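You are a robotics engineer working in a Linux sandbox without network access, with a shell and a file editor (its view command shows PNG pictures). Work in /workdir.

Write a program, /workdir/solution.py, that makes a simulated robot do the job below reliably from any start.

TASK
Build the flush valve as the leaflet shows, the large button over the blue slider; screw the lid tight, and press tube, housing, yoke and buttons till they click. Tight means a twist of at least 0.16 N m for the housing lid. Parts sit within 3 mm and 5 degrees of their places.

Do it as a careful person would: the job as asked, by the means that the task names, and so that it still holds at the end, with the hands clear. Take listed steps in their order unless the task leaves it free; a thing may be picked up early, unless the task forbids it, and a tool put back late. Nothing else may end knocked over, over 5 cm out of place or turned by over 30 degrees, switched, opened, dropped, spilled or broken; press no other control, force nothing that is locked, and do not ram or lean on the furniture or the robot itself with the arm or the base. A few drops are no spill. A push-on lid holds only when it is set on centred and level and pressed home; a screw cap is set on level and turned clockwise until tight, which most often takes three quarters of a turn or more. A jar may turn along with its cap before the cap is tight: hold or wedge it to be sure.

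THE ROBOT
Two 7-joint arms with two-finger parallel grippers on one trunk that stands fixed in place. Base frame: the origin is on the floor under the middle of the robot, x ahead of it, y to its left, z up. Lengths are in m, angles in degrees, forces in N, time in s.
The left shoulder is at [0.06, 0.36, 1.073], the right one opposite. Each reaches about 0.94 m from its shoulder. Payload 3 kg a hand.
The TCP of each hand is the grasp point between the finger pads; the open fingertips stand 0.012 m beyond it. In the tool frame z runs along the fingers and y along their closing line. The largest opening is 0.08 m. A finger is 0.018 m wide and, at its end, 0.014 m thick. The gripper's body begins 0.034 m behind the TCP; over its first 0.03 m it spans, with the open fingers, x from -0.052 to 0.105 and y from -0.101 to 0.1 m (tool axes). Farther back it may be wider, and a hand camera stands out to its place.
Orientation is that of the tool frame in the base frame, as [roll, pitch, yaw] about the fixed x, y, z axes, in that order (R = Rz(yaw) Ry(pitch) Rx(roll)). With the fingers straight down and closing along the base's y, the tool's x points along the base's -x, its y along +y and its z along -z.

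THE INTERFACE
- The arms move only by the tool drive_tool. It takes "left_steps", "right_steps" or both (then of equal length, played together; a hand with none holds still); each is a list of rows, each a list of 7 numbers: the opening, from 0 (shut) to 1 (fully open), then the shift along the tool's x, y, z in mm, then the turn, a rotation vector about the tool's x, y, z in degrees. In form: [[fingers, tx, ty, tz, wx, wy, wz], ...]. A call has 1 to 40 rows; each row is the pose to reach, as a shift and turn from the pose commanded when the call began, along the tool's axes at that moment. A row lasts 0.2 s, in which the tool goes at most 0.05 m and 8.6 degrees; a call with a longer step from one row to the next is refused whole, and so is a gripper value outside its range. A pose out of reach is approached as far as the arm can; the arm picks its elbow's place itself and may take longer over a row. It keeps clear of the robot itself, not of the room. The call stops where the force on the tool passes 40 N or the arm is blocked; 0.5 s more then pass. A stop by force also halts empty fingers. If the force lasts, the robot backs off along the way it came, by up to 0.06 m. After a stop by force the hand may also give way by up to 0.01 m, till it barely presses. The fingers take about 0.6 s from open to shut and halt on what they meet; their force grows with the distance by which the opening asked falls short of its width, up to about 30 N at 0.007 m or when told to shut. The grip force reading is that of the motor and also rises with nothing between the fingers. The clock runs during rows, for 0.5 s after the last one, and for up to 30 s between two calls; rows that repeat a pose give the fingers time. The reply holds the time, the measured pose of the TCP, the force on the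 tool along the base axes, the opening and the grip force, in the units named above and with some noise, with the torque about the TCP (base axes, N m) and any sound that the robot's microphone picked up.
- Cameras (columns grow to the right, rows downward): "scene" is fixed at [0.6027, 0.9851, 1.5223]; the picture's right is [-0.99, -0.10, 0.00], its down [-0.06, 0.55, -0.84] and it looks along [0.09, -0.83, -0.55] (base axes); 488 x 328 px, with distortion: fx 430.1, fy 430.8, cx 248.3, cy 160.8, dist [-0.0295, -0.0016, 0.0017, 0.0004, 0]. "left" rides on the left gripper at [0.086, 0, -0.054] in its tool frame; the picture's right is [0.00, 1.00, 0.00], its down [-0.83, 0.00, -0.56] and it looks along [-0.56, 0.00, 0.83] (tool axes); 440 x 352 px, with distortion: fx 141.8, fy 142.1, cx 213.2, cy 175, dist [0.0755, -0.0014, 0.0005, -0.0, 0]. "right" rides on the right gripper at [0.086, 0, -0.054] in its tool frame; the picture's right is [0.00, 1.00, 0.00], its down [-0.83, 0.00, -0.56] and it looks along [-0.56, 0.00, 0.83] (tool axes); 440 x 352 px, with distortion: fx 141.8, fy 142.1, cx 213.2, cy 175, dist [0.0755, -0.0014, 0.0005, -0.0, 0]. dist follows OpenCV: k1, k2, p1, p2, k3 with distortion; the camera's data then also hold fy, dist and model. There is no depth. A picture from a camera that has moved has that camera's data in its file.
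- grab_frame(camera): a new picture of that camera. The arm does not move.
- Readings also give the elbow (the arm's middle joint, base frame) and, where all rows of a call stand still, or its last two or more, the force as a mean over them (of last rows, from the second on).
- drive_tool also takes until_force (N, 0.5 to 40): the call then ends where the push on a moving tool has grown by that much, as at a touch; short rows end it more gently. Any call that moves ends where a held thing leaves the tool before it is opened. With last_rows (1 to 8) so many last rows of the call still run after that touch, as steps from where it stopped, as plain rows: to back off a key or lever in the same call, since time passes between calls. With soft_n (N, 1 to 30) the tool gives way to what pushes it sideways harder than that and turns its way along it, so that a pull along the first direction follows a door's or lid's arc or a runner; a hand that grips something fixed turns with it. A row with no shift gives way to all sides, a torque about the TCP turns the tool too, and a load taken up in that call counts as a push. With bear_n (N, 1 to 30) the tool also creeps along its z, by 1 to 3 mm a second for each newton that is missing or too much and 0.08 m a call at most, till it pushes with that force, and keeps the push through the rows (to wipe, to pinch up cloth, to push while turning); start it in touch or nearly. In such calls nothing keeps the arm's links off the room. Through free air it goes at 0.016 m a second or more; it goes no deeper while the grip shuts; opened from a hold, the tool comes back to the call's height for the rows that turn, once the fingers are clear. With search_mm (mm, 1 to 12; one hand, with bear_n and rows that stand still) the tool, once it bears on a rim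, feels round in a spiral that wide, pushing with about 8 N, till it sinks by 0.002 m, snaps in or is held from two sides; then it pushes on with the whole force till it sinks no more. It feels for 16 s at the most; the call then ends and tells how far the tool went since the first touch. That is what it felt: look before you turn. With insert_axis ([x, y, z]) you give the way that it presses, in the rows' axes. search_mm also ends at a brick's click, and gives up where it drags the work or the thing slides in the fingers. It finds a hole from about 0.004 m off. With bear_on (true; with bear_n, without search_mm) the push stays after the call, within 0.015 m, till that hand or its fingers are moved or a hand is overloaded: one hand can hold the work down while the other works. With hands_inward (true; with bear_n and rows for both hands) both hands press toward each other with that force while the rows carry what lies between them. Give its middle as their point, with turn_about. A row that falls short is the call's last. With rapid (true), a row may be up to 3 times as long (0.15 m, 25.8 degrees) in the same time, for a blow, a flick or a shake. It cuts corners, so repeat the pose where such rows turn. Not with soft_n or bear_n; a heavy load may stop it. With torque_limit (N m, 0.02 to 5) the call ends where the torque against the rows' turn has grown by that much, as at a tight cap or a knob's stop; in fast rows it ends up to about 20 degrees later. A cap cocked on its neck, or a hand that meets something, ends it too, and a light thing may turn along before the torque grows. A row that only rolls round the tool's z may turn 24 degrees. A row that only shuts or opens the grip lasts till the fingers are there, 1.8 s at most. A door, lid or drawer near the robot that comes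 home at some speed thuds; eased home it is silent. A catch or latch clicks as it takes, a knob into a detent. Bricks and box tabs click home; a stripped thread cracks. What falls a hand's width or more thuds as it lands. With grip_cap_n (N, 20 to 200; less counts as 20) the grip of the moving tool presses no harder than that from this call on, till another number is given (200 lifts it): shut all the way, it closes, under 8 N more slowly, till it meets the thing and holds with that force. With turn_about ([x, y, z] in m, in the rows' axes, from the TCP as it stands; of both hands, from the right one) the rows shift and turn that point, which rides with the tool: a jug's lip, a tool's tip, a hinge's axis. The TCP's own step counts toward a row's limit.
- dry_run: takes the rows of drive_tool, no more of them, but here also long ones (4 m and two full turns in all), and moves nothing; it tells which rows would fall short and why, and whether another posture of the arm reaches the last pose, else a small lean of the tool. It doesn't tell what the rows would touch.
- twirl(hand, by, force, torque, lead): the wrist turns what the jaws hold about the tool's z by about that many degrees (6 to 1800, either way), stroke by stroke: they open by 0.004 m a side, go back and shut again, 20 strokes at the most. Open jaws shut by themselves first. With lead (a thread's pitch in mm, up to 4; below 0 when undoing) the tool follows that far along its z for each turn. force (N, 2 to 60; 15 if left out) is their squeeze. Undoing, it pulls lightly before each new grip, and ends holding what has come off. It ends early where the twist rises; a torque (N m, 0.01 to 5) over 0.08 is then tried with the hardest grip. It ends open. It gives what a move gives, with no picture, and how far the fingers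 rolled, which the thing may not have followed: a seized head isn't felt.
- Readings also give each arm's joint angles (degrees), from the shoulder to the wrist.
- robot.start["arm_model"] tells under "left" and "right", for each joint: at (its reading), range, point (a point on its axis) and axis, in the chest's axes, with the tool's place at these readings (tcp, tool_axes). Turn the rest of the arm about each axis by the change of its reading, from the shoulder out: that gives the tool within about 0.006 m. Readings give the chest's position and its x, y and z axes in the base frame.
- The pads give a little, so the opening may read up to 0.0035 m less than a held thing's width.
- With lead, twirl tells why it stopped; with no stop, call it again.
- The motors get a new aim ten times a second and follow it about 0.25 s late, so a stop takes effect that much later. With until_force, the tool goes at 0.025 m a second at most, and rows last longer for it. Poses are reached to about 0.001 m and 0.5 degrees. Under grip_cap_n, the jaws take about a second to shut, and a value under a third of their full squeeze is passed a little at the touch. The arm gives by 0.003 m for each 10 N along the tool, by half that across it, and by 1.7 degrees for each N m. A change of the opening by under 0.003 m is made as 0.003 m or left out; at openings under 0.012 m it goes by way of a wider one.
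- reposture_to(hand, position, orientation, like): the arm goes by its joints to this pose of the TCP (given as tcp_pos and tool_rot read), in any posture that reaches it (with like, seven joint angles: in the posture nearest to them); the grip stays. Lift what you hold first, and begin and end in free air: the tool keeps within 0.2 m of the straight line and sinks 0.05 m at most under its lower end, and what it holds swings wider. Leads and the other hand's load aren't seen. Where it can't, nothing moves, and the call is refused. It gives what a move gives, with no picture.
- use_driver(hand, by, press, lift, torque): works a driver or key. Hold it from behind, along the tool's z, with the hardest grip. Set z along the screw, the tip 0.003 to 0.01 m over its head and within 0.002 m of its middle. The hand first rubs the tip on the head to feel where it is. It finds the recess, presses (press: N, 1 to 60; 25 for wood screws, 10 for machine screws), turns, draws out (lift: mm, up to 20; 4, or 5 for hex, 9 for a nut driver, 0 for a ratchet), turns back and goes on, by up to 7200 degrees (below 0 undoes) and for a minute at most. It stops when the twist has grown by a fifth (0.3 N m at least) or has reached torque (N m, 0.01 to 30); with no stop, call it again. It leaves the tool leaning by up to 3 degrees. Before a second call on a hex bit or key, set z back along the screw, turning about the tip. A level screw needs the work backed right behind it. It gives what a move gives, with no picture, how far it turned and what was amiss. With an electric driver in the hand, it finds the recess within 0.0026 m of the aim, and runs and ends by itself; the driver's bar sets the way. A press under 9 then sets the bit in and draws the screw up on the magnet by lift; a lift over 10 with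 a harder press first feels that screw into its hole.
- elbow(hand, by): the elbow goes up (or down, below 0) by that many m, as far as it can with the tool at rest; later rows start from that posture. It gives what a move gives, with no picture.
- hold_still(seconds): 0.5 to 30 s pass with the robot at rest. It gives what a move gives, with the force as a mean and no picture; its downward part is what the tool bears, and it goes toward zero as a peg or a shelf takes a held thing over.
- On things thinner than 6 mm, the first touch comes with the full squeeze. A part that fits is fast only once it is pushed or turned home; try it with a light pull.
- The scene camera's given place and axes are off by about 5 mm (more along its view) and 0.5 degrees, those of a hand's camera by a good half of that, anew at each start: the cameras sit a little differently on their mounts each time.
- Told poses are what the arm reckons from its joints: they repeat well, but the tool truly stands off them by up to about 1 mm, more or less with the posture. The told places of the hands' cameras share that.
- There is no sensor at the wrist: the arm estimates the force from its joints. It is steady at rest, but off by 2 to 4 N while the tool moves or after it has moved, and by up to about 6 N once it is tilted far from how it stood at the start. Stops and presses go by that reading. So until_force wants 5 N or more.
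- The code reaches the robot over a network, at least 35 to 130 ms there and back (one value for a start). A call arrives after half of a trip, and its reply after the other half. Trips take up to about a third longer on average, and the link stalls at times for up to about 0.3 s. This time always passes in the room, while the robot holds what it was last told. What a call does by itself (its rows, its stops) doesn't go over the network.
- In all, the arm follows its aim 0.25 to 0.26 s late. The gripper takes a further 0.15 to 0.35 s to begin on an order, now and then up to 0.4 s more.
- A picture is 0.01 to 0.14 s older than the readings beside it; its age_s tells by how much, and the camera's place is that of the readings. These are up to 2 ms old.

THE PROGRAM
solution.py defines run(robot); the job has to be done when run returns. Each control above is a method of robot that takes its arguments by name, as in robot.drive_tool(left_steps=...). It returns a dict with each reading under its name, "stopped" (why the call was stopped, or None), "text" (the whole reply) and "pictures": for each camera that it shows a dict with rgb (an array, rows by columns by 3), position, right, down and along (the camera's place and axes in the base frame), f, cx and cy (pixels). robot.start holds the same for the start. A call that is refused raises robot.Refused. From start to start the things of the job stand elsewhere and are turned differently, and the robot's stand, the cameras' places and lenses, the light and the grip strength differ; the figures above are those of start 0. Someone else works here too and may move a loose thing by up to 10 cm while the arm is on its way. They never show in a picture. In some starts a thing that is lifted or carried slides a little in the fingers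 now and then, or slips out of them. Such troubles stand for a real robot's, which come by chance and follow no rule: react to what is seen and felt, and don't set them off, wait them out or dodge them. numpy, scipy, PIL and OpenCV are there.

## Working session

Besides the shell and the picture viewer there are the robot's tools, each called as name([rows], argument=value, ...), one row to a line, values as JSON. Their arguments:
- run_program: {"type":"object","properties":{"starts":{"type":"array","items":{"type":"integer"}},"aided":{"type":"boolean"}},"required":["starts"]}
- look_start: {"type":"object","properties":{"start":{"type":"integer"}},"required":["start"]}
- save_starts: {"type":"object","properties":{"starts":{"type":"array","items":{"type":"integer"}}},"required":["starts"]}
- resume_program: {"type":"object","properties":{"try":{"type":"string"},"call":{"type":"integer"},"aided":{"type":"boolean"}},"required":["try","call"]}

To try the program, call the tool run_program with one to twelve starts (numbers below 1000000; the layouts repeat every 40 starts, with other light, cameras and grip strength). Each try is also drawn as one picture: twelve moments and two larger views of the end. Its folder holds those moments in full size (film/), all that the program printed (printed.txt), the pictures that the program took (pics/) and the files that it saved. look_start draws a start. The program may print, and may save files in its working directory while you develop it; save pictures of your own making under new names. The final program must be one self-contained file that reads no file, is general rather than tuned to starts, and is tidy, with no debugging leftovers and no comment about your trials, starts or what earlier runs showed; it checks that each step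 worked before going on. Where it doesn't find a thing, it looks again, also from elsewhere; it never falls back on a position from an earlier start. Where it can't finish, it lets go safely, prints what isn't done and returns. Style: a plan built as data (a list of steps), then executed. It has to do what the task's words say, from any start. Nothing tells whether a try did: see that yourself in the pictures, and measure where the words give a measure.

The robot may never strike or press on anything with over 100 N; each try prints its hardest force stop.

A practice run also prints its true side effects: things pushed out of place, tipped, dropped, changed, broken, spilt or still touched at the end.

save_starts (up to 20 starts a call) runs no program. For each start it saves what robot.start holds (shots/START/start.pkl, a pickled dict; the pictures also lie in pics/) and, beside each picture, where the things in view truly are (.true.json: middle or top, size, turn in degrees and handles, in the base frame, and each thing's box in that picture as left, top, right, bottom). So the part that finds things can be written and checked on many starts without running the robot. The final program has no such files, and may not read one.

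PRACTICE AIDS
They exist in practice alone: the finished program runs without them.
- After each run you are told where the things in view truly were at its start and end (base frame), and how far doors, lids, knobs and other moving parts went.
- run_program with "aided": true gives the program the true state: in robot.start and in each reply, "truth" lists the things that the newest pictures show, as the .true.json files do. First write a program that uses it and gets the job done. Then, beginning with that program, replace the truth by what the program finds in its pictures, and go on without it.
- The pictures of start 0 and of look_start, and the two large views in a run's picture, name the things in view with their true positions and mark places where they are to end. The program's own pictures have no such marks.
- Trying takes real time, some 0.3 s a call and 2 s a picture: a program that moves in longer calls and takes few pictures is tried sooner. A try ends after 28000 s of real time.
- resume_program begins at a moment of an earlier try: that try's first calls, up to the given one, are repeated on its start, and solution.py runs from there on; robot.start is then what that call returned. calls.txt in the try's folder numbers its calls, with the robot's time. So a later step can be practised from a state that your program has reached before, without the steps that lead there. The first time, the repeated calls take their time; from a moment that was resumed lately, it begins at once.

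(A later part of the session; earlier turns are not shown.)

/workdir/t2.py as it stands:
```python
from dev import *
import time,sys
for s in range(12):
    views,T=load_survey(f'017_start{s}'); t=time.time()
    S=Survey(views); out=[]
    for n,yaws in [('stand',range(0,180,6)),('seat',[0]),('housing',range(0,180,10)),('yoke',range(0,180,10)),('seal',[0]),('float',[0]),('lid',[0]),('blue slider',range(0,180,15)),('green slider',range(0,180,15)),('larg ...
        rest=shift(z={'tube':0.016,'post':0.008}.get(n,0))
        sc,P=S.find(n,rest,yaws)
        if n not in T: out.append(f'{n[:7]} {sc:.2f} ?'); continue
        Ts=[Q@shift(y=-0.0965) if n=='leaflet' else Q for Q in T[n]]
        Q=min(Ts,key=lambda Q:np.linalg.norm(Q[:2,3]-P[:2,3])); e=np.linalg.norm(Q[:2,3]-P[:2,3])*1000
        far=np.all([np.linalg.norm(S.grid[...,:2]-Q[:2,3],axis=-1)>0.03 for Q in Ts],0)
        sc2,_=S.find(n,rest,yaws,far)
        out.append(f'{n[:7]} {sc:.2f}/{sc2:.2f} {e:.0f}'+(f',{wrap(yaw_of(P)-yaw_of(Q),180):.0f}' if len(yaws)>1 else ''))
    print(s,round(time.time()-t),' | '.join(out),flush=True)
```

```bash
cd /workdir; cat explib.py; echo ------; cat e13.py; echo -----; cat tools.py; echo ----; cat t4.py
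```

```text
import numpy as np, cv2, pickle, time
from scipy.spatial.transform import Rotation as Rot
CAM_P=np.array([0.086,0,-0.054])
def rot(rpy): return Rot.from_euler('xyz',rpy,degrees=True).as_matrix()
def Rz(a): return rot([0,0,a])
def Ry(a): return rot([0,a,0])
def Rx(a): return rot([a,0,0])
DOWN=np.diag([-1.,1,-1])
def down(yaw=0,pitch=0): return Rz(yaw)@Ry(-pitch)@DOWN
CAM_ALONG=np.array([-0.5613,0,0.8276])
class Bot:
    def __init__(s,robot):
        s.r=robot; s.last=robot.start; s.open={h:min(1,robot.start[h+'_grip_width']/0.08) for h in('left','right')}; s.n=0
        s.truth=robot.start.get('truth')
    def note(s,rep):
        if 'left_tcp_pos' in rep or 'right_tcp_pos' in rep:
            s.last={**s.last,**rep}
        if rep.get('truth'): s.truth=rep['truth']
        return rep
    def pose(s,h): return np.array(s.last[h+'_tcp_pos']),rot(s.last[h+'_tool_rot'])
    def rows(s,h,p,R,step=0.045,ang=8,g=None):
        p0,R0=s.pose(h)
        if R is None: R=R0
        d=R0.T@(np.array(p)-p0); w=Rot.from_matrix(R0.T@R).as_rotvec(degrees=True)
        n=max(1,int(np.ceil(max(np.linalg.norm(d)/step,np.linalg.norm(w)/ang))))
        g=s.open[h] if g is None else g
        return [[g,*(d*1000*k/n),*(w*k/n)] for k in range(1,n+1)]
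    def goto(s,h,p,R=None,step=0.045,g=None,**kw):
        rows=s.rows(h,p,R,step,g=g)
        if g is not None: s.open[h]=g
        if len(rows)>39:
            s.note(s.r.drive_tool(**{h+'_steps':[[float(x) for x in r] for r in rows[:39]]},**kw)); return s.goto(h,p,R,step,g,**kw)
        rows.append(rows[-1])
        rep=s.note(s.r.drive_tool(**{h+'_steps':[[float(x) for x in r] for r in rows]},**kw))
        e=np.array(p)-s.pose(h)[0]
        if rep['stopped'] or np.linalg.norm(e)>0.003: print('goto',h,np.round(p,4),'stopped',rep['stopped'],'err',np.round(e,4))
        return rep
    def grip(s,h,g,**kw):
        s.open[h]=g
        return s.note(s.r.drive_tool(**{h+'_steps':[[g,0,0,0,0,0,0]]},**kw))
    def snap(s,cam,name=None):
        rep=s.note(s.r.grab_frame(camera=cam)); pic=rep['pictures'][cam]
        if name:
            pickle.dump(dict(pic=pic,last={k:v for k,v in s.last.items() if k!='pictures'},truth=rep.get('truth')),open(name+'.pkl','wb'))
        return pic
    def aim(s,h,target,dist,R,**kw):
        cam=np.array(target)-dist*(R@CAM_ALONG)
        return s.goto(h,cam-R@CAM_P,R,**kw)
def short(r,h):
    extra=[l for l in r['text'].split('\n') if not l.startswith(('clock','left_','right_','chest','left joints','right joints'))]
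    return f"p={r[h+'_tcp_pos']} rot={r[h+'_tool_rot']} F={r[h+'_wrist_force']} T={r[h+'_wrist_torque']} w={r[h+'_grip_width']} gf={r[h+'_grip_force']} {extra}"
class Ex(Bot):
    def __init__(s,robot):
        super().__init__(robot); s.T={}; s.upd(robot.start.get('truth'))
    def upd(s,tr):
        d={}
        for t in tr or []: d.setdefault(t['name'],[]).append(t)
        s.T.update(d)
    def note(s,rep):
        super().note(rep); s.upd(rep.get('truth')); return rep
    def C(s,n,k=0): return np.array(s.T[n][k]['centre'])
    def Y(s,n,k=0): return s.T[n][k]['yaw']
    def show(s,*names):
        for n in names:
            for t in s.T.get(n,[]): print('   ',n,t['centre'],t['yaw'],t['tilt'],t['foot_top_z'])
    def up(s,h,z=0.93):
        p,_=s.pose(h)
        if z>p[2]+0.002: s.goto(h,[p[0],p[1],z])
    def over(s,h,c,yaw,z=0.93,g=None,pitch=0):
        s.up(h,z); return s.goto(h,[c[0],c[1],z],down(yaw,pitch),g=g)
    def fine(s,h,p,R,n=3):
        for i in range(n):
            s.goto(h,p,R); e=np.array(p)-s.pose(h)[0]
            if np.abs(e).max()<0.00015: break
        print('   fine',i,np.round(e*1000,1),np.round(Rot.from_matrix(s.pose(h)[1].T@R).as_rotvec(degrees=True),2))
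    def lower(s,h,dz,until=6,step=0.003,**kw):
        p,R=s.pose(h); r=s.note(s.r.drive_tool(**{h+'_steps':[[float(x) for x in q] for q in s.rows(h,p-[0,0,dz],R,step)]},until_force=until,**kw))
        print('  lower',short(r,h)); return r
    def bear(s,h,n,rows=6,**kw):
        r=s.note(s.r.drive_tool(**{h+'_steps':[[s.open[h],0,0,0,0,0,0]]*rows},bear_n=n,**kw)); print('  bear',n,short(r,h)); return r
    def pick(s,h,c,z,yaw,g0,g1=0,tag=None,zs=0.93):
        s.over(h,c,yaw,zs,g0); s.goto(h,[c[0],c[1],z+0.04])
        if tag: s.snap(h,tag+'_above')
        s.fine(h,[c[0],c[1],z],down(yaw))
        r=s.grip(h,g1); print('pick',tag,short(r,h))
        if tag: s.snap(h,tag+'_held')
        s.goto(h,[c[0],c[1],z+0.03],step=0.01); r=s.goto(h,[c[0],c[1],zs]); print('  lifted',r[h+'_grip_width'],r[h+'_grip_force'])
        if tag: s.snap(h,tag+'_lifted')
    def views(s,h,c,z,yaws,tag,off=0.03):
        for yaw in yaws:
            R=down(yaw); p=np.array([c[0],c[1],z])-R@np.array([off,0,0])
            s.goto(h,p,R); s.snap(h,f'{tag}_v{yaw}')
    def park(s,h):
        s.up(h,0.97); s.goto(h,[0.5,0.33 if h=='left' else -0.36,1.0],down(-45 if h=='left' else 45))
    def fine(s,h,p,R,n=5,tol=0.0003):
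        p=np.array(p,float); s.goto(h,p+[0,0,0.005],R); s.goto(h,p,R)
        for i in range(n):
            p0,R0=s.pose(h); e=p-p0
            if np.linalg.norm(e[:2])<tol: break
            d=R0.T@e*1000; u=R0.T@np.array([0,0,5.]); w=Rot.from_matrix(R0.T@R).as_rotvec(degrees=True)*0.7; g=s.open[h]
            s.note(s.r.drive_tool(**{h+'_steps':[[g,*map(float,d*0.7+u),*map(float,w)],[g,*map(float,d*0.7),*map(float,w)],[g,*map(float,d*0.7),*map(float,w)]]}))
        print('   fine',i,np.round((p-s.pose(h)[0])*1000,1),np.round(Rot.from_matrix(s.pose(h)[1].T@R).as_rotvec(degrees=True),2))
    def rel(s,h,d,n=2):
        d=s.pose(h)[1].T@np.array(d,float)
        return s.note(s.r.drive_tool(**{h+'_steps':[[s.open[h],*map(float,d),0,0,0]]*n}))
------
def run(robot):
    b=Ex(robot); h='right'
    print([ (j['range'],j['at']) for j in robot.start['arm_model']['right']['joints']] if isinstance(robot.start['arm_model']['right'],dict) and 'joints' in robot.start['arm_model']['right'] else robot.start['arm_model'])
    b.park('left')
    r=robot.dry_run(right_steps=[[1,0,0,50,0,0,0],[1,100,0,50,0,0,90]]); print({k:v for k,v in r.items() if k!='pictures'})
    r=robot.dry_run(right_steps=[[1,0,0,50,0,0,0],[1,-600,0,50,0,0,90],[1,0,0,0,0,0,170],[1,0,0,0,0,0,-170]]); print({k:v for k,v in r.items() if k!='pictures'})
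    r=b.grip(h,1); print(list(r)); print(r['text'])
    r=robot.grab_frame(camera='right'); print(list(r))
    rng=np.random.default_rng(0)
    def send(ds,w=(0,0,0)):
        R=b.pose(h)[1]; b.note(robot.drive_tool(right_steps=[[1.0,*map(float,R.T@np.array(d,float)),*map(float,w)] for d in ds]))
    for mode in ('up','diag','dither','plain'):
        for t in range(5):
            p=np.array([0.7,-0.07,0.93])+rng.uniform(-0.04,0.04,3)*[1,1,0.3]; R=down(rng.uniform(0,150))
            b.goto(h,p+[0,0,0.02],R); b.goto(h,p,R); log=[]
            for i in range(3):
                e=(p-b.pose(h)[0])*1000; log.append(e[:2].round(1).tolist())
                w=Rot.from_matrix(b.pose(h)[1].T@R).as_rotvec(degrees=True)
                if mode=='up': send([e*0.7+[0,0,5],e*0.7,e*0.7],w*0.7)
                if mode=='diag': send([e+[-1.5,4,5],e+[-1.5,4,5],e,e],w)
                if mode=='dither': send([e+[0,3,5],e+[0,-2,4],e+[0,1.2,3],e+[0,-0.7,2],e+[0,0,1],e],w)
                if mode=='plain': send([e,e],w)
            e=(p-b.pose(h)[0])*1000; log.append(e[:2].round(1).tolist()); wv=Rot.from_matrix(b.pose(h)[1].T@R).as_rotvec(degrees=True).round(1)
            send([[0,0,-2],[0,0,-4],[0,0,-6]]); e=(p-b.pose(h)[0])*1000; log.append(e[:2].round(1).tolist())
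            b.note(robot.hold_still(seconds=2)); e=(p-b.pose(h)[0])*1000
            print(mode,log,e[:2].round(1),wv)
-----
import numpy as np, cv2, json, pickle, sys
from PIL import Image
def up(path,out,box=None,s=4):
    im=Image.open(path).convert('RGB')
    if box: im=im.crop(box)
    im=im.resize((int(im.width*s),int(im.height*s)),Image.LANCZOS); im.save(out)
def sheet(paths,out,cols=3,s=1,box=None):
    ims=[Image.open(p).convert('RGB') for p in paths]
    if box: ims=[i.crop(box) for i in ims]
    ims=[i.resize((int(i.width*s),int(i.height*s)),Image.LANCZOS) for i in ims]
    w=max(i.width for i in ims);h=max(i.height for i in ims)
    r=(len(ims)+cols-1)//cols
    S=Image.new('RGB',(w*cols,h*r))
    for k,i in enumerate(ims): S.paste(i,((k%cols)*w,(k//cols)*h))
    S.save(out)
def project(pic,P):
    P=np.asarray(P,float); d=P-np.asarray(pic['position'])
    z=d@np.asarray(pic['along']); x=d@np.asarray(pic['right'])/z; y=d@np.asarray(pic['down'])/z
    k1,k2,p1,p2,k3=pic['dist']; r2=x*x+y*y; g=1+k1*r2+k2*r2*r2+k3*r2**3
    xd=x*g+2*p1*x*y+p2*(r2+2*x*x); yd=y*g+p1*(r2+2*y*y)+2*p2*x*y
    return np.stack([pic['f']*xd+pic['cx'],pic['fy']*yd+pic['cy']],-1)
def ortho(pic,c,yaw,half,z,ppm=8000,grid=True,gain=1.0):
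    n=int(2*half*ppm); u=(np.arange(n)-(n-1)/2)/ppm
    U,V=np.meshgrid(u,-u); a=np.radians(yaw)
    P=np.stack([c[0]+U*np.cos(a)-V*np.sin(a),c[1]+U*np.sin(a)+V*np.cos(a),np.full_like(U,z)],-1)
    uv=project(pic,P).astype(np.float32)
    im=cv2.remap(pic['rgb'],uv[...,0],uv[...,1],cv2.INTER_CUBIC)
    im=np.clip(im*gain,0,255).astype(np.uint8)
    if grid:
        for k in range(-int(half*100),int(half*100)+1):
            for j in range(-int(half*100),int(half*100)+1):
                cv2.circle(im,(int(round((n-1)/2+k*0.01*ppm)),int(round((n-1)/2-j*0.01*ppm))),2 if (k or j) else 4,(255,0,255),-1)
    return im
def virt(pic,c,half,n=600,gain=1.0,up=(0,0,1)):
    o=np.asarray(pic['position']); a=np.asarray(c)-o; d=np.linalg.norm(a); a/=d
    up=np.array(up,float)
    if abs(a@up)>0.97: up=-np.asarray(pic['down'])
    r=np.cross(a,up); r/=np.linalg.norm(r); dn=np.cross(a,r)
    u=np.linspace(-half,half,n); U,V=np.meshgrid(u,u)
    P=np.asarray(c)+U[...,None]*r+V[...,None]*dn
    uv=project(pic,P).astype(np.float32)
    im=cv2.remap(pic['rgb'],uv[...,0],uv[...,1],cv2.INTER_CUBIC)
    return np.clip(im*gain,0,255).astype(np.uint8)
def tile(ims,out,cols=3,labels=None):
    h=max(i.shape[0] for i in ims); w=max(i.shape[1] for i in ims); r=(len(ims)+cols-1)//cols
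    S=np.zeros((h*r,w*cols,3),np.uint8)
    for k,i in enumerate(ims):
        i=np.ascontiguousarray(i)
        if labels: i=cv2.putText(i.copy(),str(labels[k]),(4,16),0,0.55,(255,255,0),1,cv2.LINE_AA)
        S[(k//cols)*h:(k//cols)*h+i.shape[0],(k%cols)*w:(k%cols)*w+i.shape[1]]=i
    Image.fromarray(S).save(out)
def L(p): return pickle.load(open(p,'rb'))
----
from dev import *
import sys
def setup(run,start):
    views,T=load_survey(f'017_start{start}')
    B={n:Body(STAND if n=='stand' else {n:np.eye(4)},T[n][0].copy()) for n in T if n not in('post','tube','leaflet')}
    fit(views,list(B.values()),calibrate=True)
    cams={'left':views[0].camera,'right':views[-1].camera}
    def get(pat):
        out=[]
        for f in sorted(glob.glob(f'runs/{run}/{pat}.pkl')):
            v=load_pkl(f[5:-4],None); v.camera=cams[v.which]; v.name=f.split('/')[-1][:-4]; out.append(v)
        return out
    return B,get,cams
if __name__=='__main__':
    B,get,cams=setup('004_start5',5); ims=[];labs=[]
    for pat,n,h in (('seat_*','seat',0.055),('hous_*','housing',0.065)):
        V=get(pat); b=B[n]; fit(V,[b]); print(n,b.pose[:3,3],yaw_of(b.pose),b.support)
        for v in V[:6]: ims.append(overlay(v,[b],b.pose[:3,3]+[0,0,0.025 if n=='seat' else 0.05],h)); labs.append(v.name)
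    tile(ims,'tmp/a.png',4,labs)
```

```bash
cd /workdir; time python3 t2.py
```

```text
0 12 stand 0.58/0.54 2,0 | seat 0.78/0.37 1 | housing 0.73/0.25 0,-5 | yoke 0.74/0.45 3,0 | seal 0.77/0.05 2 | float 0.68/0.03 2 | lid 0.80/0.11 1 | blue sl 0.66/0.09 3,8 | green s 0.82/0.07 3,1 | large b 0.47/0.33 3,-8 | small b 0.48/0.35 1,-1 | tube 0.62/0.50 3 | post 0.63/0.63 726 | leaflet 0.48/0.42 2,0
1 12 stand 0.54/0.50 6,5 | seat 0.69/0.46 1 | housing 0.60/0.26 2,1 | yoke 0.77/0.43 1,4 | seal 0.66/0.09 4 | float 0.71/0.04 2 | lid 0.82/0.13 3 | blue sl 0.55/0.06 3,-19 | green s 0.53/0.05 4,-5 | large b 0.42/0.31 1,5 | small b 0.44/0.29 1,-4 | tube 0.44/0.43 3 | post 0.58/0.58 808 | leaflet 0.40/0.36 6,0
2 13 stand 0.58/0.51 5,0 | seat 0.80/0.43 3 | housing 0.77/0.25 2,-1 | yoke 0.88/0.45 4,-3 | seal 0.80/0.06 2 | float 0.82/0.08 4 | lid 0.89/0.12 4 | blue sl 0.78/0.11 3,-5 | green s 0.70/0.06 2,-19 | large b 0.69/0.43 4,7 | small b 0.68/0.37 4,-3 | tube 0.66/0.61 1 | post 0.78/0.78 476 | leaflet 0.49/0.42 1,-2
3 12 stand 0.51/0.47 1,0 | seat 0.72/0.47 1 | housing 0.59/0.28 6,-4 | yoke 0.84/0.44 1,2 | seal 0.65/0.07 3 | float 0.70/0.06 7 | lid 0.85/0.12 6 | blue sl 0.66/0.09 1,-1 | green s 0.69/0.05 1,-3 | large b 0.67/0.38 1,0 | small b 0.63/0.35 0,-6 | tube 0.67/0.48 4 | post 0.57/0.57 375 | leaflet 0.48/0.42 1,1
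4 13 stand 0.44/0.44 4,0 | seat 0.72/0.43 1 | housing 0.73/0.25 0,-1 | yoke 0.81/0.44 3,-2 | seal 0.77/0.07 2 | float 0.65/0.03 1 | lid 0.86/0.12 0 | blue sl 0.62/0.07 1,-2 | green s 0.65/0.08 1,3 | large b 0.46/0.35 1,5 | small b 0.51/0.32 4,-1 | tube 0.56/0.49 6 | post 0.59/0.59 730 | leaflet 0.46/0.40 2,2
5 12 stand 0.57/0.55 0,0 | seat 0.80/0.38 1 | housing 0.72/0.26 2,2 | yoke 0.86/0.47 2,-3 | seal 0.81/0.05 2 | float 0.81/0.05 2 | lid 0.90/0.12 2 | blue sl 0.78/0.09 1,-2 | green s 0.76/0.07 1,10 | large b 0.61/0.43 0,-6 | small b 0.64/0.38 3,5 | tube 0.67/0.53 4 | post 0.79/0.73 1 | leaflet 0.51/0.43 6,0
6 13 stand 0.58/0.51 3,1 | seat 0.74/0.38 4 | housing 0.64/0.26 2,1 | yoke 0.75/0.44 4,-5 | seal 0.67/0.07 4 | float 0.71/0.08 3 | lid 0.83/0.11 1 | blue sl 0.71/0.06 8,5 | green s 0.68/0.03 4,-4 | large b 0.37/0.34 3,3 | small b 0.43/0.35 5,6 | tube 0.45/0.42 1 | post 0.79/0.61 5 | leaflet 0.46/0.40 3,-1
7 13 stand 0.56/0.51 4,0 | seat 0.75/0.43 1 | housing 0.57/0.29 4,-4 | yoke 0.79/0.45 4,2 | seal 0.83/0.05 1 | float 0.74/0.05 3 | lid 0.85/0.12 4 | blue sl 0.73/0.08 6,-14 | green s 0.63/0.05 5,-6 | large b 0.55/0.39 3,0 | small b 0.54/0.33 2,-3 | tube 0.61/0.50 3 | post 0.66/0.61 4 | leaflet 0.44/0.39 4,-2
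8 12 stand 0.52/0.46 3,2 | seat 0.80/0.45 2 | housing 0.64/0.25 2,5 | yoke 0.86/0.48 1,-3 | seal 0.78/0.06 3 | float 0.61/0.07 3 | lid 0.81/0.12 4 | blue sl 0.82/0.05 1,7 | green s 0.82/0.06 1,-10 | large b 0.69/0.48 0,-6 | small b 0.65/0.41 3,-3 | tube 0.70/0.61 3 | post 0.61/0.61 811 | leaflet 0.50/0.43 1,0
9 13 stand 0.54/0.47 2,-2 | seat 0.74/0.51 2 | housing 0.46/0.28 4,-6 | yoke 0.74/0.44 2,-6 | seal 0.75/0.05 2 | float 0.82/0.06 1 | lid 0.85/0.11 3 | blue sl 0.58/0.06 5,-6 | green s 0.62/0.06 3,8 | large b 0.55/0.39 1,-3 | small b 0.57/0.37 1,-9 | tube 0.51/0.51 206 | post 0.54/0.54 328 | leaflet 0.43/0.40 1,-2
10 13 stand 0.54/0.47 1,0 | seat 0.80/0.40 0 | housing 0.72/0.28 1,-1 | yoke 0.85/0.45 0,4 | seal 0.79/0.07 4 | float 0.64/0.05 4 | lid 0.82/0.11 4 | blue sl 0.75/0.08 1,4 | green s 0.69/0.09 2,-15 | large b 0.74/0.42 1,-2 | small b 0.71/0.38 2,2 | tube 0.62/0.56 1 | post 0.63/0.62 1 | leaflet 0.45/0.41 3,-1
11 12 stand 0.55/0.49 3,3 | seat 0.82/0.48 1 | housing 0.50/0.27 2,-1 | yoke 0.90/0.48 2,1 | seal 0.79/0.06 1 | float 0.64/0.02 2 | lid 0.76/0.11 3 | blue sl 0.71/0.09 3,-3 | green s 0.77/0.13 4,-11 | large b 0.73/0.46 1,0 | small b 0.67/0.38 0,-6 | tube 0.72/0.58 0 | post 0.58/0.58 691 | leaflet 0.51/0.45 2,0
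real	2m31.166s
user	2m39.097s
sys	0m4.224s
```

View /workdir/start0/pics/000_scene.png

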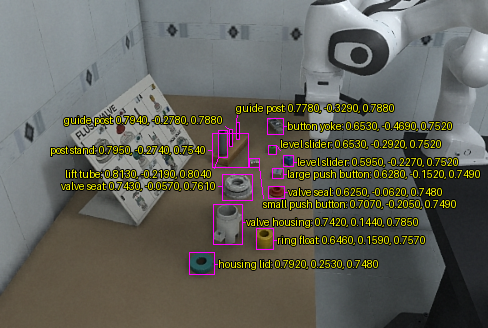

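```bash
cd /workdir; for r in 006 007 008 014 015 016; do echo == $r; grep -E "lower|bear|pick |search" runs/${r}_start2/printed.txt | sed -E 's/rot=\[[^]]*\] //; s/T=\[[^]]*\] //' | cut -c1-260; done
```

```text
== 006
pick seal p=[0.6056, 0.05, 0.759] F=[-1.2, 0.9, 0.4] w=0.0246 gf=2.6 ['stopped in row 1 (left hand): the held thing left the tool; the commanded pose is now the measured one']
  lower p=[0.6876, -0.0657, 0.792] F=[0.4, 2.2, -0.2] w=0.0249 gf=3.2 ["stopped in row 9 (left hand): the force on the tool changed by as much as was asked; the commanded pose now lies on the row's line, as far along as the tool got"]
pick tube p=[0.8014, -0.247, 0.835] F=[-1.2, -0.6, 0.0] w=0.0231 gf=34.0 []
  lower p=[0.6869, -0.0655, 0.8584] F=[-1.4, -0.2, 0.5] w=0.0231 gf=34.1 ["stopped in row 8 (right hand): the force on the tool changed by as much as was asked; the commanded pose now lies on the row's line, as far along as the tool got"]
  bear 8 p=[0.6877, -0.0653, 0.8583] F=[-3.1, -0.3, 7.5] w=0.0231 gf=34.0 []
  bear 14 p=[0.6882, -0.065, 0.8581] F=[-3.9, -1.7, 14.9] w=0.0231 gf=34.1 []
  bear 20 p=[0.6885, -0.065, 0.8574] F=[-6.2, -2.9, 20.2] w=0.0231 gf=34.3 ['heard: snap']
== 007
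pick float p=[0.6902, 0.1908, 0.7716] F=[-1.6, -0.5, 1.6] w=0.0418 gf=34.3 []
  lower p=[0.6883, -0.0647, 0.854] F=[-0.1, -0.4, 0.3] w=0.0418 gf=33.9 []
pick hous p=[0.7031, 0.0335, 0.8116] F=[-0.6, 1.7, 0.5] w=0.0576 gf=33.9 []
  lower p=[0.6881, -0.0653, 0.8953] F=[-1.3, 1.3, 1.0] w=0.0576 gf=34.2 []
  lower p=[0.6888, -0.0648, 0.8464] F=[-0.1, 1.5, 2.4] w=0.0576 gf=33.9 ["stopped in row 12 (left hand): the force on the tool changed by as much as was asked; the commanded pose now lies on the row's line, as far along as the tool got"]
  bear 8 p=[0.689, -0.0651, 0.8462] F=[-1.7, 1.8, 7.9] w=0.0576 gf=33.7 []
  bear 14 p=[0.6893, -0.0652, 0.8461] F=[-3.6, 3.0, 12.8] w=0.0576 gf=33.8 []
  bear 20 p=[0.6893, -0.0651, 0.8464] F=[-3.0, 2.4, 18.9] w=0.0576 gf=33.6 []
  bear 26 p=[0.6895, -0.0651, 0.8451] F=[-5.0, 5.8, 24.7] w=0.0576 gf=34.2 ['heard: snap']
== 008
pick lid p=[0.808, 0.1835, 0.7543] F=[0.3, -0.5, 0.9] w=0.0572 gf=34.0 ['stops so far: 1, the hardest at 40 N']
  lower p=[0.6898, -0.065, 0.8757] F=[-0.5, 0.5, 1.8] w=0.0572 gf=33.6 ['stops so far: 1, the hardest at 40 N', "stopped in row 9 (left hand): the force on the tool changed by as much as was asked; the commanded pose now lies on the row's line, as far along as
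  bear 6 p=[0.69, -0.0652, 0.8757] F=[-1.6, 1.6, 5.2] w=0.0572 gf=34.0 ['stops so far: 1, the hardest at 40 N']
== 014
  bear 25 p=[0.6984, -0.0728, 0.8663] F=[-6.9, 1.7, 23.7] w=0.0572 gf=33.5 ['stops so far: 1, the hardest at 40 N']
pick post0 p=[0.7879, -0.3079, 0.8201] F=[-1.5, 0.1, -0.8] w=0.0075 gf=34.4 ['stops so far: 1, the hardest at 40 N']
  lower p=[0.7251, -0.042, 0.8761] F=[-2.0, 0.1, 0.8] w=0.0075 gf=34.3 ['stops so far: 1, the hardest at 40 N', "stopped in row 15 (right hand): the force on the tool changed by as much as was asked; the commanded pose now lies on the row's line, as far along 
  bear 8 p=[0.7256, -0.0425, 0.8759] F=[-0.2, 2.8, 6.9] w=0.0075 gf=34.1 ['the right tool went since the first touch: [0.0003, -0.0006, -0.0001]', 'stops so far: 1, the hardest at 40 N']
pick post1 p=[0.7759, -0.3601, 0.82] F=[-1.4, -0.3, 0.7] w=0.0075 gf=34.2 ['stops so far: 1, the hardest at 40 N']
  lower p=[0.6712, -0.104, 0.8887] F=[-1.6, -0.2, 0.9] w=0.0075 gf=33.9 ['stops so far: 1, the hardest at 40 N', "stopped in row 8 (right hand): the force on the tool changed by as much as was asked; the commanded pose now lies on the row's line, as far along 
  bear 8 p=[0.6713, -0.1027, 0.876] F=[-0.7, 0.1, 0.3] w=0.0075 gf=34.4 ['the right tool went since the first touch: [0.0, 0.0015, -0.0126]', 'stops so far: 1, the hardest at 40 N', 'stopped in row 6 (right hand): it sank and bears again, or is held from two s
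== 015
pick sl0 p=[0.6948, -0.166, 0.7719] F=[-3.9, 0.9, 15.8] w=0.0249 gf=34.4 ['stops so far: 1, the hardest at 40 N']
  lower p=[0.7269, -0.045, 0.9004] F=[0.0, 0.3, 1.0] w=0.0249 gf=34.2 ['stops so far: 1, the hardest at 40 N']
  lower p=[0.7267, -0.0443, 0.8534] F=[-0.6, 1.9, 0.7] w=0.0249 gf=33.1 ['stops so far: 1, the hardest at 40 N']
pick sl1 p=[0.6089, -0.2021, 0.7687] F=[-0.6, 0.4, 0.4] w=0.0251 gf=34.3 ['stops so far: 1, the hardest at 40 N']
  lower p=[0.6714, -0.1046, 0.9012] F=[-0.8, 0.3, 0.8] w=0.0251 gf=33.5 ['stops so far: 1, the hardest at 40 N']
  lower p=[0.6708, -0.1051, 0.8521] F=[-1.6, -0.7, 0.8] w=0.0251 gf=34.0 ['stops so far: 1, the hardest at 40 N']
pick yoke p=[0.5985, -0.432, 0.7574] F=[-1.6, 0.8, 0.7] w=0.0356 gf=34.4 ['stops so far: 1, the hardest at 40 N']
  lower p=[0.6992, -0.0749, 0.8935] F=[-1.5, -0.4, -1.4] w=0.0359 gf=33.7 ['heard: snap', 'stops so far: 1, the hardest at 40 N', "stopped in row 10 (right hand): the force on the tool changed by as much as was asked; the commanded pose now lies on the row's l
== 016
  lower p=[0.7001, -0.0749, 0.8934] F=[-1.5, -1.0, 0.1] w=0.0359 gf=34.0 ['stops so far: 1, the hardest at 40 N', "stopped in row 7 (right hand): the force on the tool changed by as much as was asked; the commanded pose now lies on the row's line, as far along
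pick large p=[0.7717, -0.1118, 0.7632] F=[-1.6, -1.1, 0.5] w=0.0279 gf=33.9 ['stops so far: 1, the hardest at 40 N']
  lower p=[0.6508, -0.0147, 0.9244] F=[-1.5, 0.1, 0.3] w=0.0279 gf=33.9 ['stops so far: 1, the hardest at 40 N', "stopped in row 10 (right hand): the force on the tool changed by as much as was asked; the commanded pose now lies on the row's line, as far along
  bear 8 p=[0.6487, -0.0163, 0.9163] F=[-1.0, -0.4, 1.2] w=0.0279 gf=34.0 ['the right tool went since the first touch: [-0.0024, -0.0021, -0.0078]', 'heard: snap', 'stops so far: 1, the hardest at 40 N', 'stopped in row 6 (right hand): it sank and bears again,
  lower p=[0.6492, -0.0161, 0.923] F=[-0.6, -0.7, 0.7] w=0.0 gf=26.8 ['stops so far: 1, the hardest at 40 N', "stopped in row 9 (right hand): the force on the tool changed by as much as was asked; the commanded pose now lies on the row's line, as far along as 
  lower p=[0.6494, -0.0158, 0.923] F=[-1.5, 0.3, 2.2] w=0.0 gf=26.4 ['stops so far: 1, the hardest at 40 N', "stopped in row 13 (right hand): the force on the tool changed by as much as was asked; the commanded pose now lies on the row's line, as far along as 
pick small p=[0.6439, -0.3249, 0.7632] F=[-0.8, 0.3, -0.6] w=0.0279 gf=33.4 ['stops so far: 1, the hardest at 40 N']
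  lower p=[0.6303, -0.0376, 0.924] F=[-2.0, -0.4, 1.6] w=0.0279 gf=33.7 ['stops so far: 1, the hardest at 40 N', "stopped in row 10 (right hand): the force on the tool changed by as much as was asked; the commanded pose now lies on the row's line, as far along
  bear 8 p=[0.63, -0.038, 0.9164] F=[-0.9, 0.7, 0.7] w=0.0279 gf=33.5 ['the right tool went since the first touch: [-0.0003, -0.0006, -0.0077]', 'heard: snap', 'stops so far: 1, the hardest at 40 N', 'stopped in row 6 (right hand): it sank and bears again, or 
  lower p=[0.6301, -0.0378, 0.9229] F=[-1.8, -0.2, 0.5] w=0.0 gf=27.2 ['stops so far: 1, the hardest at 40 N', "stopped in row 10 (right hand): the force on the tool changed by as much as was asked; the commanded pose now lies on the row's line, as far along a
  lower p=[0.6305, -0.0377, 0.9229] F=[-1.1, -0.6, 1.4] w=0.0 gf=27.0 ['stops so far: 1, the hardest at 40 N', "stopped in row 12 (right hand): the force on the tool changed by as much as was asked; the commanded pose now lies on the row's line, as far along a
```

```bash
cd /workdir; cat e9.py | head -60; tail -25 runs/013_start2/printed.txt | cut -c1-330; ls runs/013_start2
```

```text
def run(robot):
    b=Ex(robot); b.open['left']=0; h='left'
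    b.bear(h,25,4)
    print('still',short(b.note(robot.hold_still(seconds=1)),h))
    for i in range(3): print('up3',short(b.rel(h,[0,0,3]),h))
    print('open',short(b.grip(h,0.9),h))
    print('still',short(b.note(robot.hold_still(seconds=1)),h))
    print('up10',short(b.rel(h,[0,0,10]),h))
    print('up10',short(b.rel(h,[0,0,10]),h))
    b.park('left'); b.snap('scene'); h='right'
    S=b.C('valve housing'); hy=b.Y('valve housing'); ty=hy+180
    b.over(h,S,ty,0.95,g=1); b.views(h,S,0.915,[ty,ty+90,ty,ty-90],'asm2',off=0.02); b.show('valve housing','housing lid')
    S=b.C('valve housing'); u=Rz(hy)@np.array([0.0407,0,0])
    posts=[b.C('guide post',k) for k in (0,1)]; py=b.Y('guide post')
    b.over(h,posts[0],py+90,0.95); b.views(h,posts[0],0.87,[py+90,py+180,py+270,py+180],'post',off=0.02)
    for k,sgn in enumerate((-1,1)):
        b.pick(h,posts[k],0.820,py+90,0.3,0,f'post{k}',zs=0.96)
        t=S+sgn*u; b.over(h,t,ty,0.96); b.fine(h,[t[0],t[1],0.897],down(ty)); b.snap(h,f'post{k}_pre'); b.show('guide post')
        b.lower(h,0.03,step=0.002); b.snap(h,f'post{k}_down'); b.show('guide post')
        b.bear(h,8,search_mm=2); b.snap(h,f'post{k}_down2'); b.show('guide post','valve housing')
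        b.rel(h,[0,0,3]); b.grip(h,0.25); b.up(h,0.93); b.snap(h,f'post{k}_done'); b.show('guide post','valve housing')
goto left [ 0.694 -0.069  0.868] stopped None err [ 0.0019 -0.0006  0.0067]
  bear 20 p=[0.6952, -0.0698, 0.8674] rot=[-179.4, -0.1, -129.8] F=[-4.7, 4.0, 18.0] T=[0.03, 0.14, -0.04] w=0.0572 gf=33.6 ['stops so far: 1, the hardest at 40 N']
stroke 395.1 p=[0.6965, -0.072, 0.8667] rot=[-179.7, 0.8, 156.7] F=[-2.6, 0.8, 2.0] T=[-0.21, -0.18, -0.04] w=0.0572 gf=33.8 ['stops so far: 1, the hardest at 40 N', 'stopped in row 11 (left hand): the torque grew by the amount asked; the commanded pose is now the measured one']
    housing lid [0.696, -0.072, 0.86] -141.0 0 [0.852, 0.868]
    valve housing [0.696, -0.072, 0.819] -131.0 0 [0.774, 0.864]
154.1 0.8659 27.2 -0.02 -144.0 -134.0 [] None
151.4 0.8652 28.8 0.19 -146.0 -136.0 [] None
148.6 0.8651 30.6 0.14 -149.0 -137.0 [] None
145.2 0.8651 30.6 0.21 -153.0 -138.0 [] None
142.4 0.865 30.5 0.25 -155.0 -140.0 [] None
139.2 0.8649 30.9 0.19 -159.0 -141.0 [] None
136.7 0.8649 30.1 0.27 -161.0 -142.0 [] None
133.4 0.8647 29.3 0.32 -164.0 -145.0 [] None
130.5 0.8646 30.0 0.27 -167.0 -148.0 [] None
127.6 0.8645 28.2 0.27 -170.0 -151.0 [] None
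124.3 0.8646 30.2 0.24 -173.0 -154.0 [] None
121.3 0.8644 29.9 0.24 -176.0 -157.0 [] None
118.4 0.8642 30.3 0.29 -179.0 -160.0 [] None
115.4 0.8642 32.2 0.27 178.0 -163.0 [] None
112.3 0.8642 31.5 0.21 175.0 -166.0 [] None
109.3 0.864 27.6 0.17 172.0 -169.0 [] None
106.3 0.8638 28.5 0.27 169.0 -172.0 [] None
103.4 0.863 29.8 0.24 166.0 -174.0 [] None
100.5 0.8628 31.1 0.28 163.0 -177.0 [] None
97.5 0.8627 29.0 0.18 160.0 180.0 [] None
calls.txt
film
film.png
pics
printed.txt
solution.py
```

```bash
cd /workdir; for f in e6.py e7.py e8.py; do echo "## $f"; cat $f | cut -c1-240; done; ls runs/016_start2/pics | head -8; head -c 600 runs/016_start2/calls.txt; df -h /workdir | tail -1; python3 - <<'E'
import pickle,glob,numpy as np
c=[];
for s in range(40):
    d=pickle.load(open(f'/workdir/shots/{s}/start.pkl','rb')); c.append(d['chest position'])
print(np.min(c,0),np.max(c,0)); print(list(d)); print(d['arm_model']['right'])
E
```

```text
## e6.py
def run(robot):
    b=Ex(robot); b.snap('left')
    S=b.C('valve housing'); sy=b.Y('valve seat')
    b.views('left',S,0.93,[-90,0,-90,-180],'asm1',off=0.02)
    c=b.C('housing lid'); b.over('left',c,-180,0.95,g=1)
    b.views('left',c,0.81,[-180,-90,0],'lid',off=0.01)
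    b.pick('left',c,0.755,0,1,0,'lid',zs=0.93)
    b.over('left',S,0); b.fine('left',[S[0],S[1],0.895],down(0),1); b.snap('left','lid_pre'); b.show('housing lid')
    b.lower('left',0.04); b.snap('left','lid_down'); b.show('housing lid','valve housing')
    b.bear('left',6); b.snap('left'); b.show('housing lid','valve housing')
    for i in range(7):
        r=b.note(robot.drive_tool(left_steps=[[0,0,0,0,0,0,5*k] for k in range(1,7)],bear_n=12,torque_limit=0.3)); print('turn',short(r,'left'))
        b.snap('left'); b.show('housing lid','valve housing')
## e7.py
def run(robot):
    b=Ex(robot); b.snap('left'); b.open['left']=0
    S=b.C('valve housing')
    for j in range(2):
        b.grip('left',0.85); p,_=b.pose('left'); p[:2]=S[:2]; p[2]=b.C('housing lid')[2]+0.007
        for y in (-130,-50,30,60): b.goto('left',p,down(y))
        b.grip('left',0); b.bear('left',15,3)
        for i in range(8):
            r=b.note(robot.drive_tool(left_steps=[[0,0,0,0,0,0,3*k] for k in range(1,11)],bear_n=20,torque_limit=0.35)); print('turn',short(r,'left'))
            b.snap('left'); b.show('housing lid','valve housing')
            if r['stopped']: return
## e8.py
def run(robot):
    b=Ex(robot); b.open['left']=0
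    def regrip():
        p,_=b.pose('left'); b.goto('left',p+[0,0,0.006],g=0); b.grip('left',0.85)
        p[2]=b.C('housing lid')[2]+0.007; p[:2]=b.C('housing lid')[:2]
        b.goto('left',p,down(-110)); b.goto('left',p,down(-20)); b.goto('left',p,down(50)); b.grip('left',0)
        b.bear('left',20,3,bear_on=True)
    b.snap('left')
    for j in range(4):
        regrip()
        r=b.note(robot.drive_tool(left_steps=[[0,0,0,0,0,0,7*k] for k in range(1,26)],bear_n=20,bear_on=True,torque_limit=0.25))
        b.snap('left'); print('stroke',r['clock'],short(r,'left')); b.show('housing lid','valve housing')
        if r['stopped']: break
    for i in range(20):
        r=b.note(robot.drive_tool(left_steps=[[0,0,0,0,0,0,1.5]]+[[0,0,0,0,0,0,3]]*3,bear_n=30,bear_on=True))
        if i%2==0: b.snap('left')
        print(r['left_tool_rot'][2],r['left_tcp_pos'][2],r['left_wrist_force'][2],r['left_wrist_torque'][2],b.Y('housing lid'),b.Y('valve housing'),[l for l in r['text'].split('\n') if 'heard' in l],r['stopped'])
551_right.json
551_right.png
553_right.json
553_right.png
558_right.json
558_right.png
562_right.json
562_right.png
1 0.1 s grab_frame
2 2.1 s drive_tool
3 2.2 s grab_frame
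4 4.0 s drive_tool
5 5.4 s drive_tool
6 5.5 s grab_frame
7 8.7 s drive_tool
8 8.8 s grab_frame
9 12.0 s drive_tool
10 12.1 s grab_frame
11 15.3 s drive_tool
12 15.4 s grab_frame
13 16.9 s drive_tool
14 18.9 s drive_tool
15 20.3 s drive_tool
16 20.4 s grab_frame
17 21.4 s drive_tool
18 22.4 s drive_tool
19 23.4 s drive_tool
20 24.7 s drive_tool
21 24.8 s grab_frame
22 26.2 s drive_tool
23 27.8 s drive_tool
24 27.9 s grab_frame
25 29.5 s drive_tool
26 30.9 s drive_tool
27 31.9 s drive_tool
28 32.9 s drive_tool
29 33.0 s grab_frame
30 35.4 /dev/vda        252G  1.8G   80G   3% /
[-3.0000e-04 -1.0000e-04  1.0728e+00] [2.0000e-04 3.0000e-04 1.0732e+00]
['stopped', 'text', 'clock', 'left_tcp_pos', 'left_tool_rot', 'left_wrist_force', 'left_wrist_torque', 'left_grip_width', 'left_grip_force', 'left_joint angles', 'left_elbow', 'right_tcp_pos', 'right_tool_rot', 'right_wrist_force', 'right_wrist_torque', 'right_grip_width', 'right_grip_force', 'right_joint angles', 'right_elbow', 'chest position', 'chest axes', 'pictures', 'arm_model']
{'at': [-7.88, -7.09, 0.83, 135.27, 0.14, 51.82, -7.08], 'range': [[-164.0, 164.0], [-99.0, 99.0], [-164.0, 164.0], [6.0, 174.0], [-164.0, 164.0], [-33.0, 179.0], [-209.0, 119.0]], 'point': [[0.06, -0.36, 0.0], [0.06, -0.36, 0.0], [0.0213, -0.3546, 0.3136], [0.1026, -0.3647, 0.3238], [0.4527, -0.4084, 0.1513], [0.4527, -0.4084, 0.1513], [0.54, -0.4193, 0.0443]], 'axis': [[0.0, 0.0, 1.0], [0.1372, 0.9905, 0.0], [-0.1223, 0.0169, 0.9923], [0.1229, 0.9924, -0.0018], [0.78, -0.0977, -0.6181], [0.1243, 0.9922, 0.0001], [0.0, 0.0001, -1.0]], 'slides': [False, False, False, False, False, False, False], 'tcp': [0.54, -0.4193, -0.0557], 'tool_axes': [[-1.0, 0.001, 0.0], [0.001, 1.0, 0.0001], [0.0, 0.0001, -1.0]]}
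```

```bash
cd /workdir; for r in 011 012 013; do echo == $r; grep -E "stroke|twirl|lid \[" runs/${r}_start2/printed.txt | sed -E 's/rot=\[[^]]*\] //; s/stops so far[^N]*N//' | cut -c1-200 | head -24; done; cat runs/016_start2/pics/$(ls runs/016_start2/pics | grep json | tail -1) | head -c 700
```

```text
== 011
== 012
== 013
stroke 359.7 p=[0.6948, -0.0675, 0.8685] F=[1.2, 2.4, 20.3] T=[-0.05, 0.08, -0.06] w=0.0568 gf=34.4 ['']
    housing lid [0.694, -0.068, 0.862] 108.0 0 [0.854, 0.87]
stroke 378.1 p=[0.695, -0.0683, 0.8665] F=[-2.5, 2.1, 19.5] T=[0.03, 0.05, 0.06] w=0.0565 gf=34.0 ['']
    housing lid [0.694, -0.069, 0.861] -67.0 0 [0.852, 0.869]
stroke 395.1 p=[0.6965, -0.072, 0.8667] F=[-2.6, 0.8, 2.0] T=[-0.21, -0.18, -0.04] w=0.0572 gf=33.8 ['', 'stopped in row 11 (left hand): the torque grew by the amount asked; the commanded pose is now 
    housing lid [0.696, -0.072, 0.86] -141.0 0 [0.852, 0.868]
{"position": [0.5498, 0.0981, 1.1612], "right": [1.0, 0.0022, 0.0021], "down": [-0.0019, -0.1031, 0.9947], "along": [0.0024, -0.9947, -0.1031], "f": 141.8, "cx": 213.2, "cy": 175.0, "fy": 142.1, "dist": [0.0755, -0.0014, 0.0005, -0.0, 0], "model": "radial", "age_s": 0.108}
```

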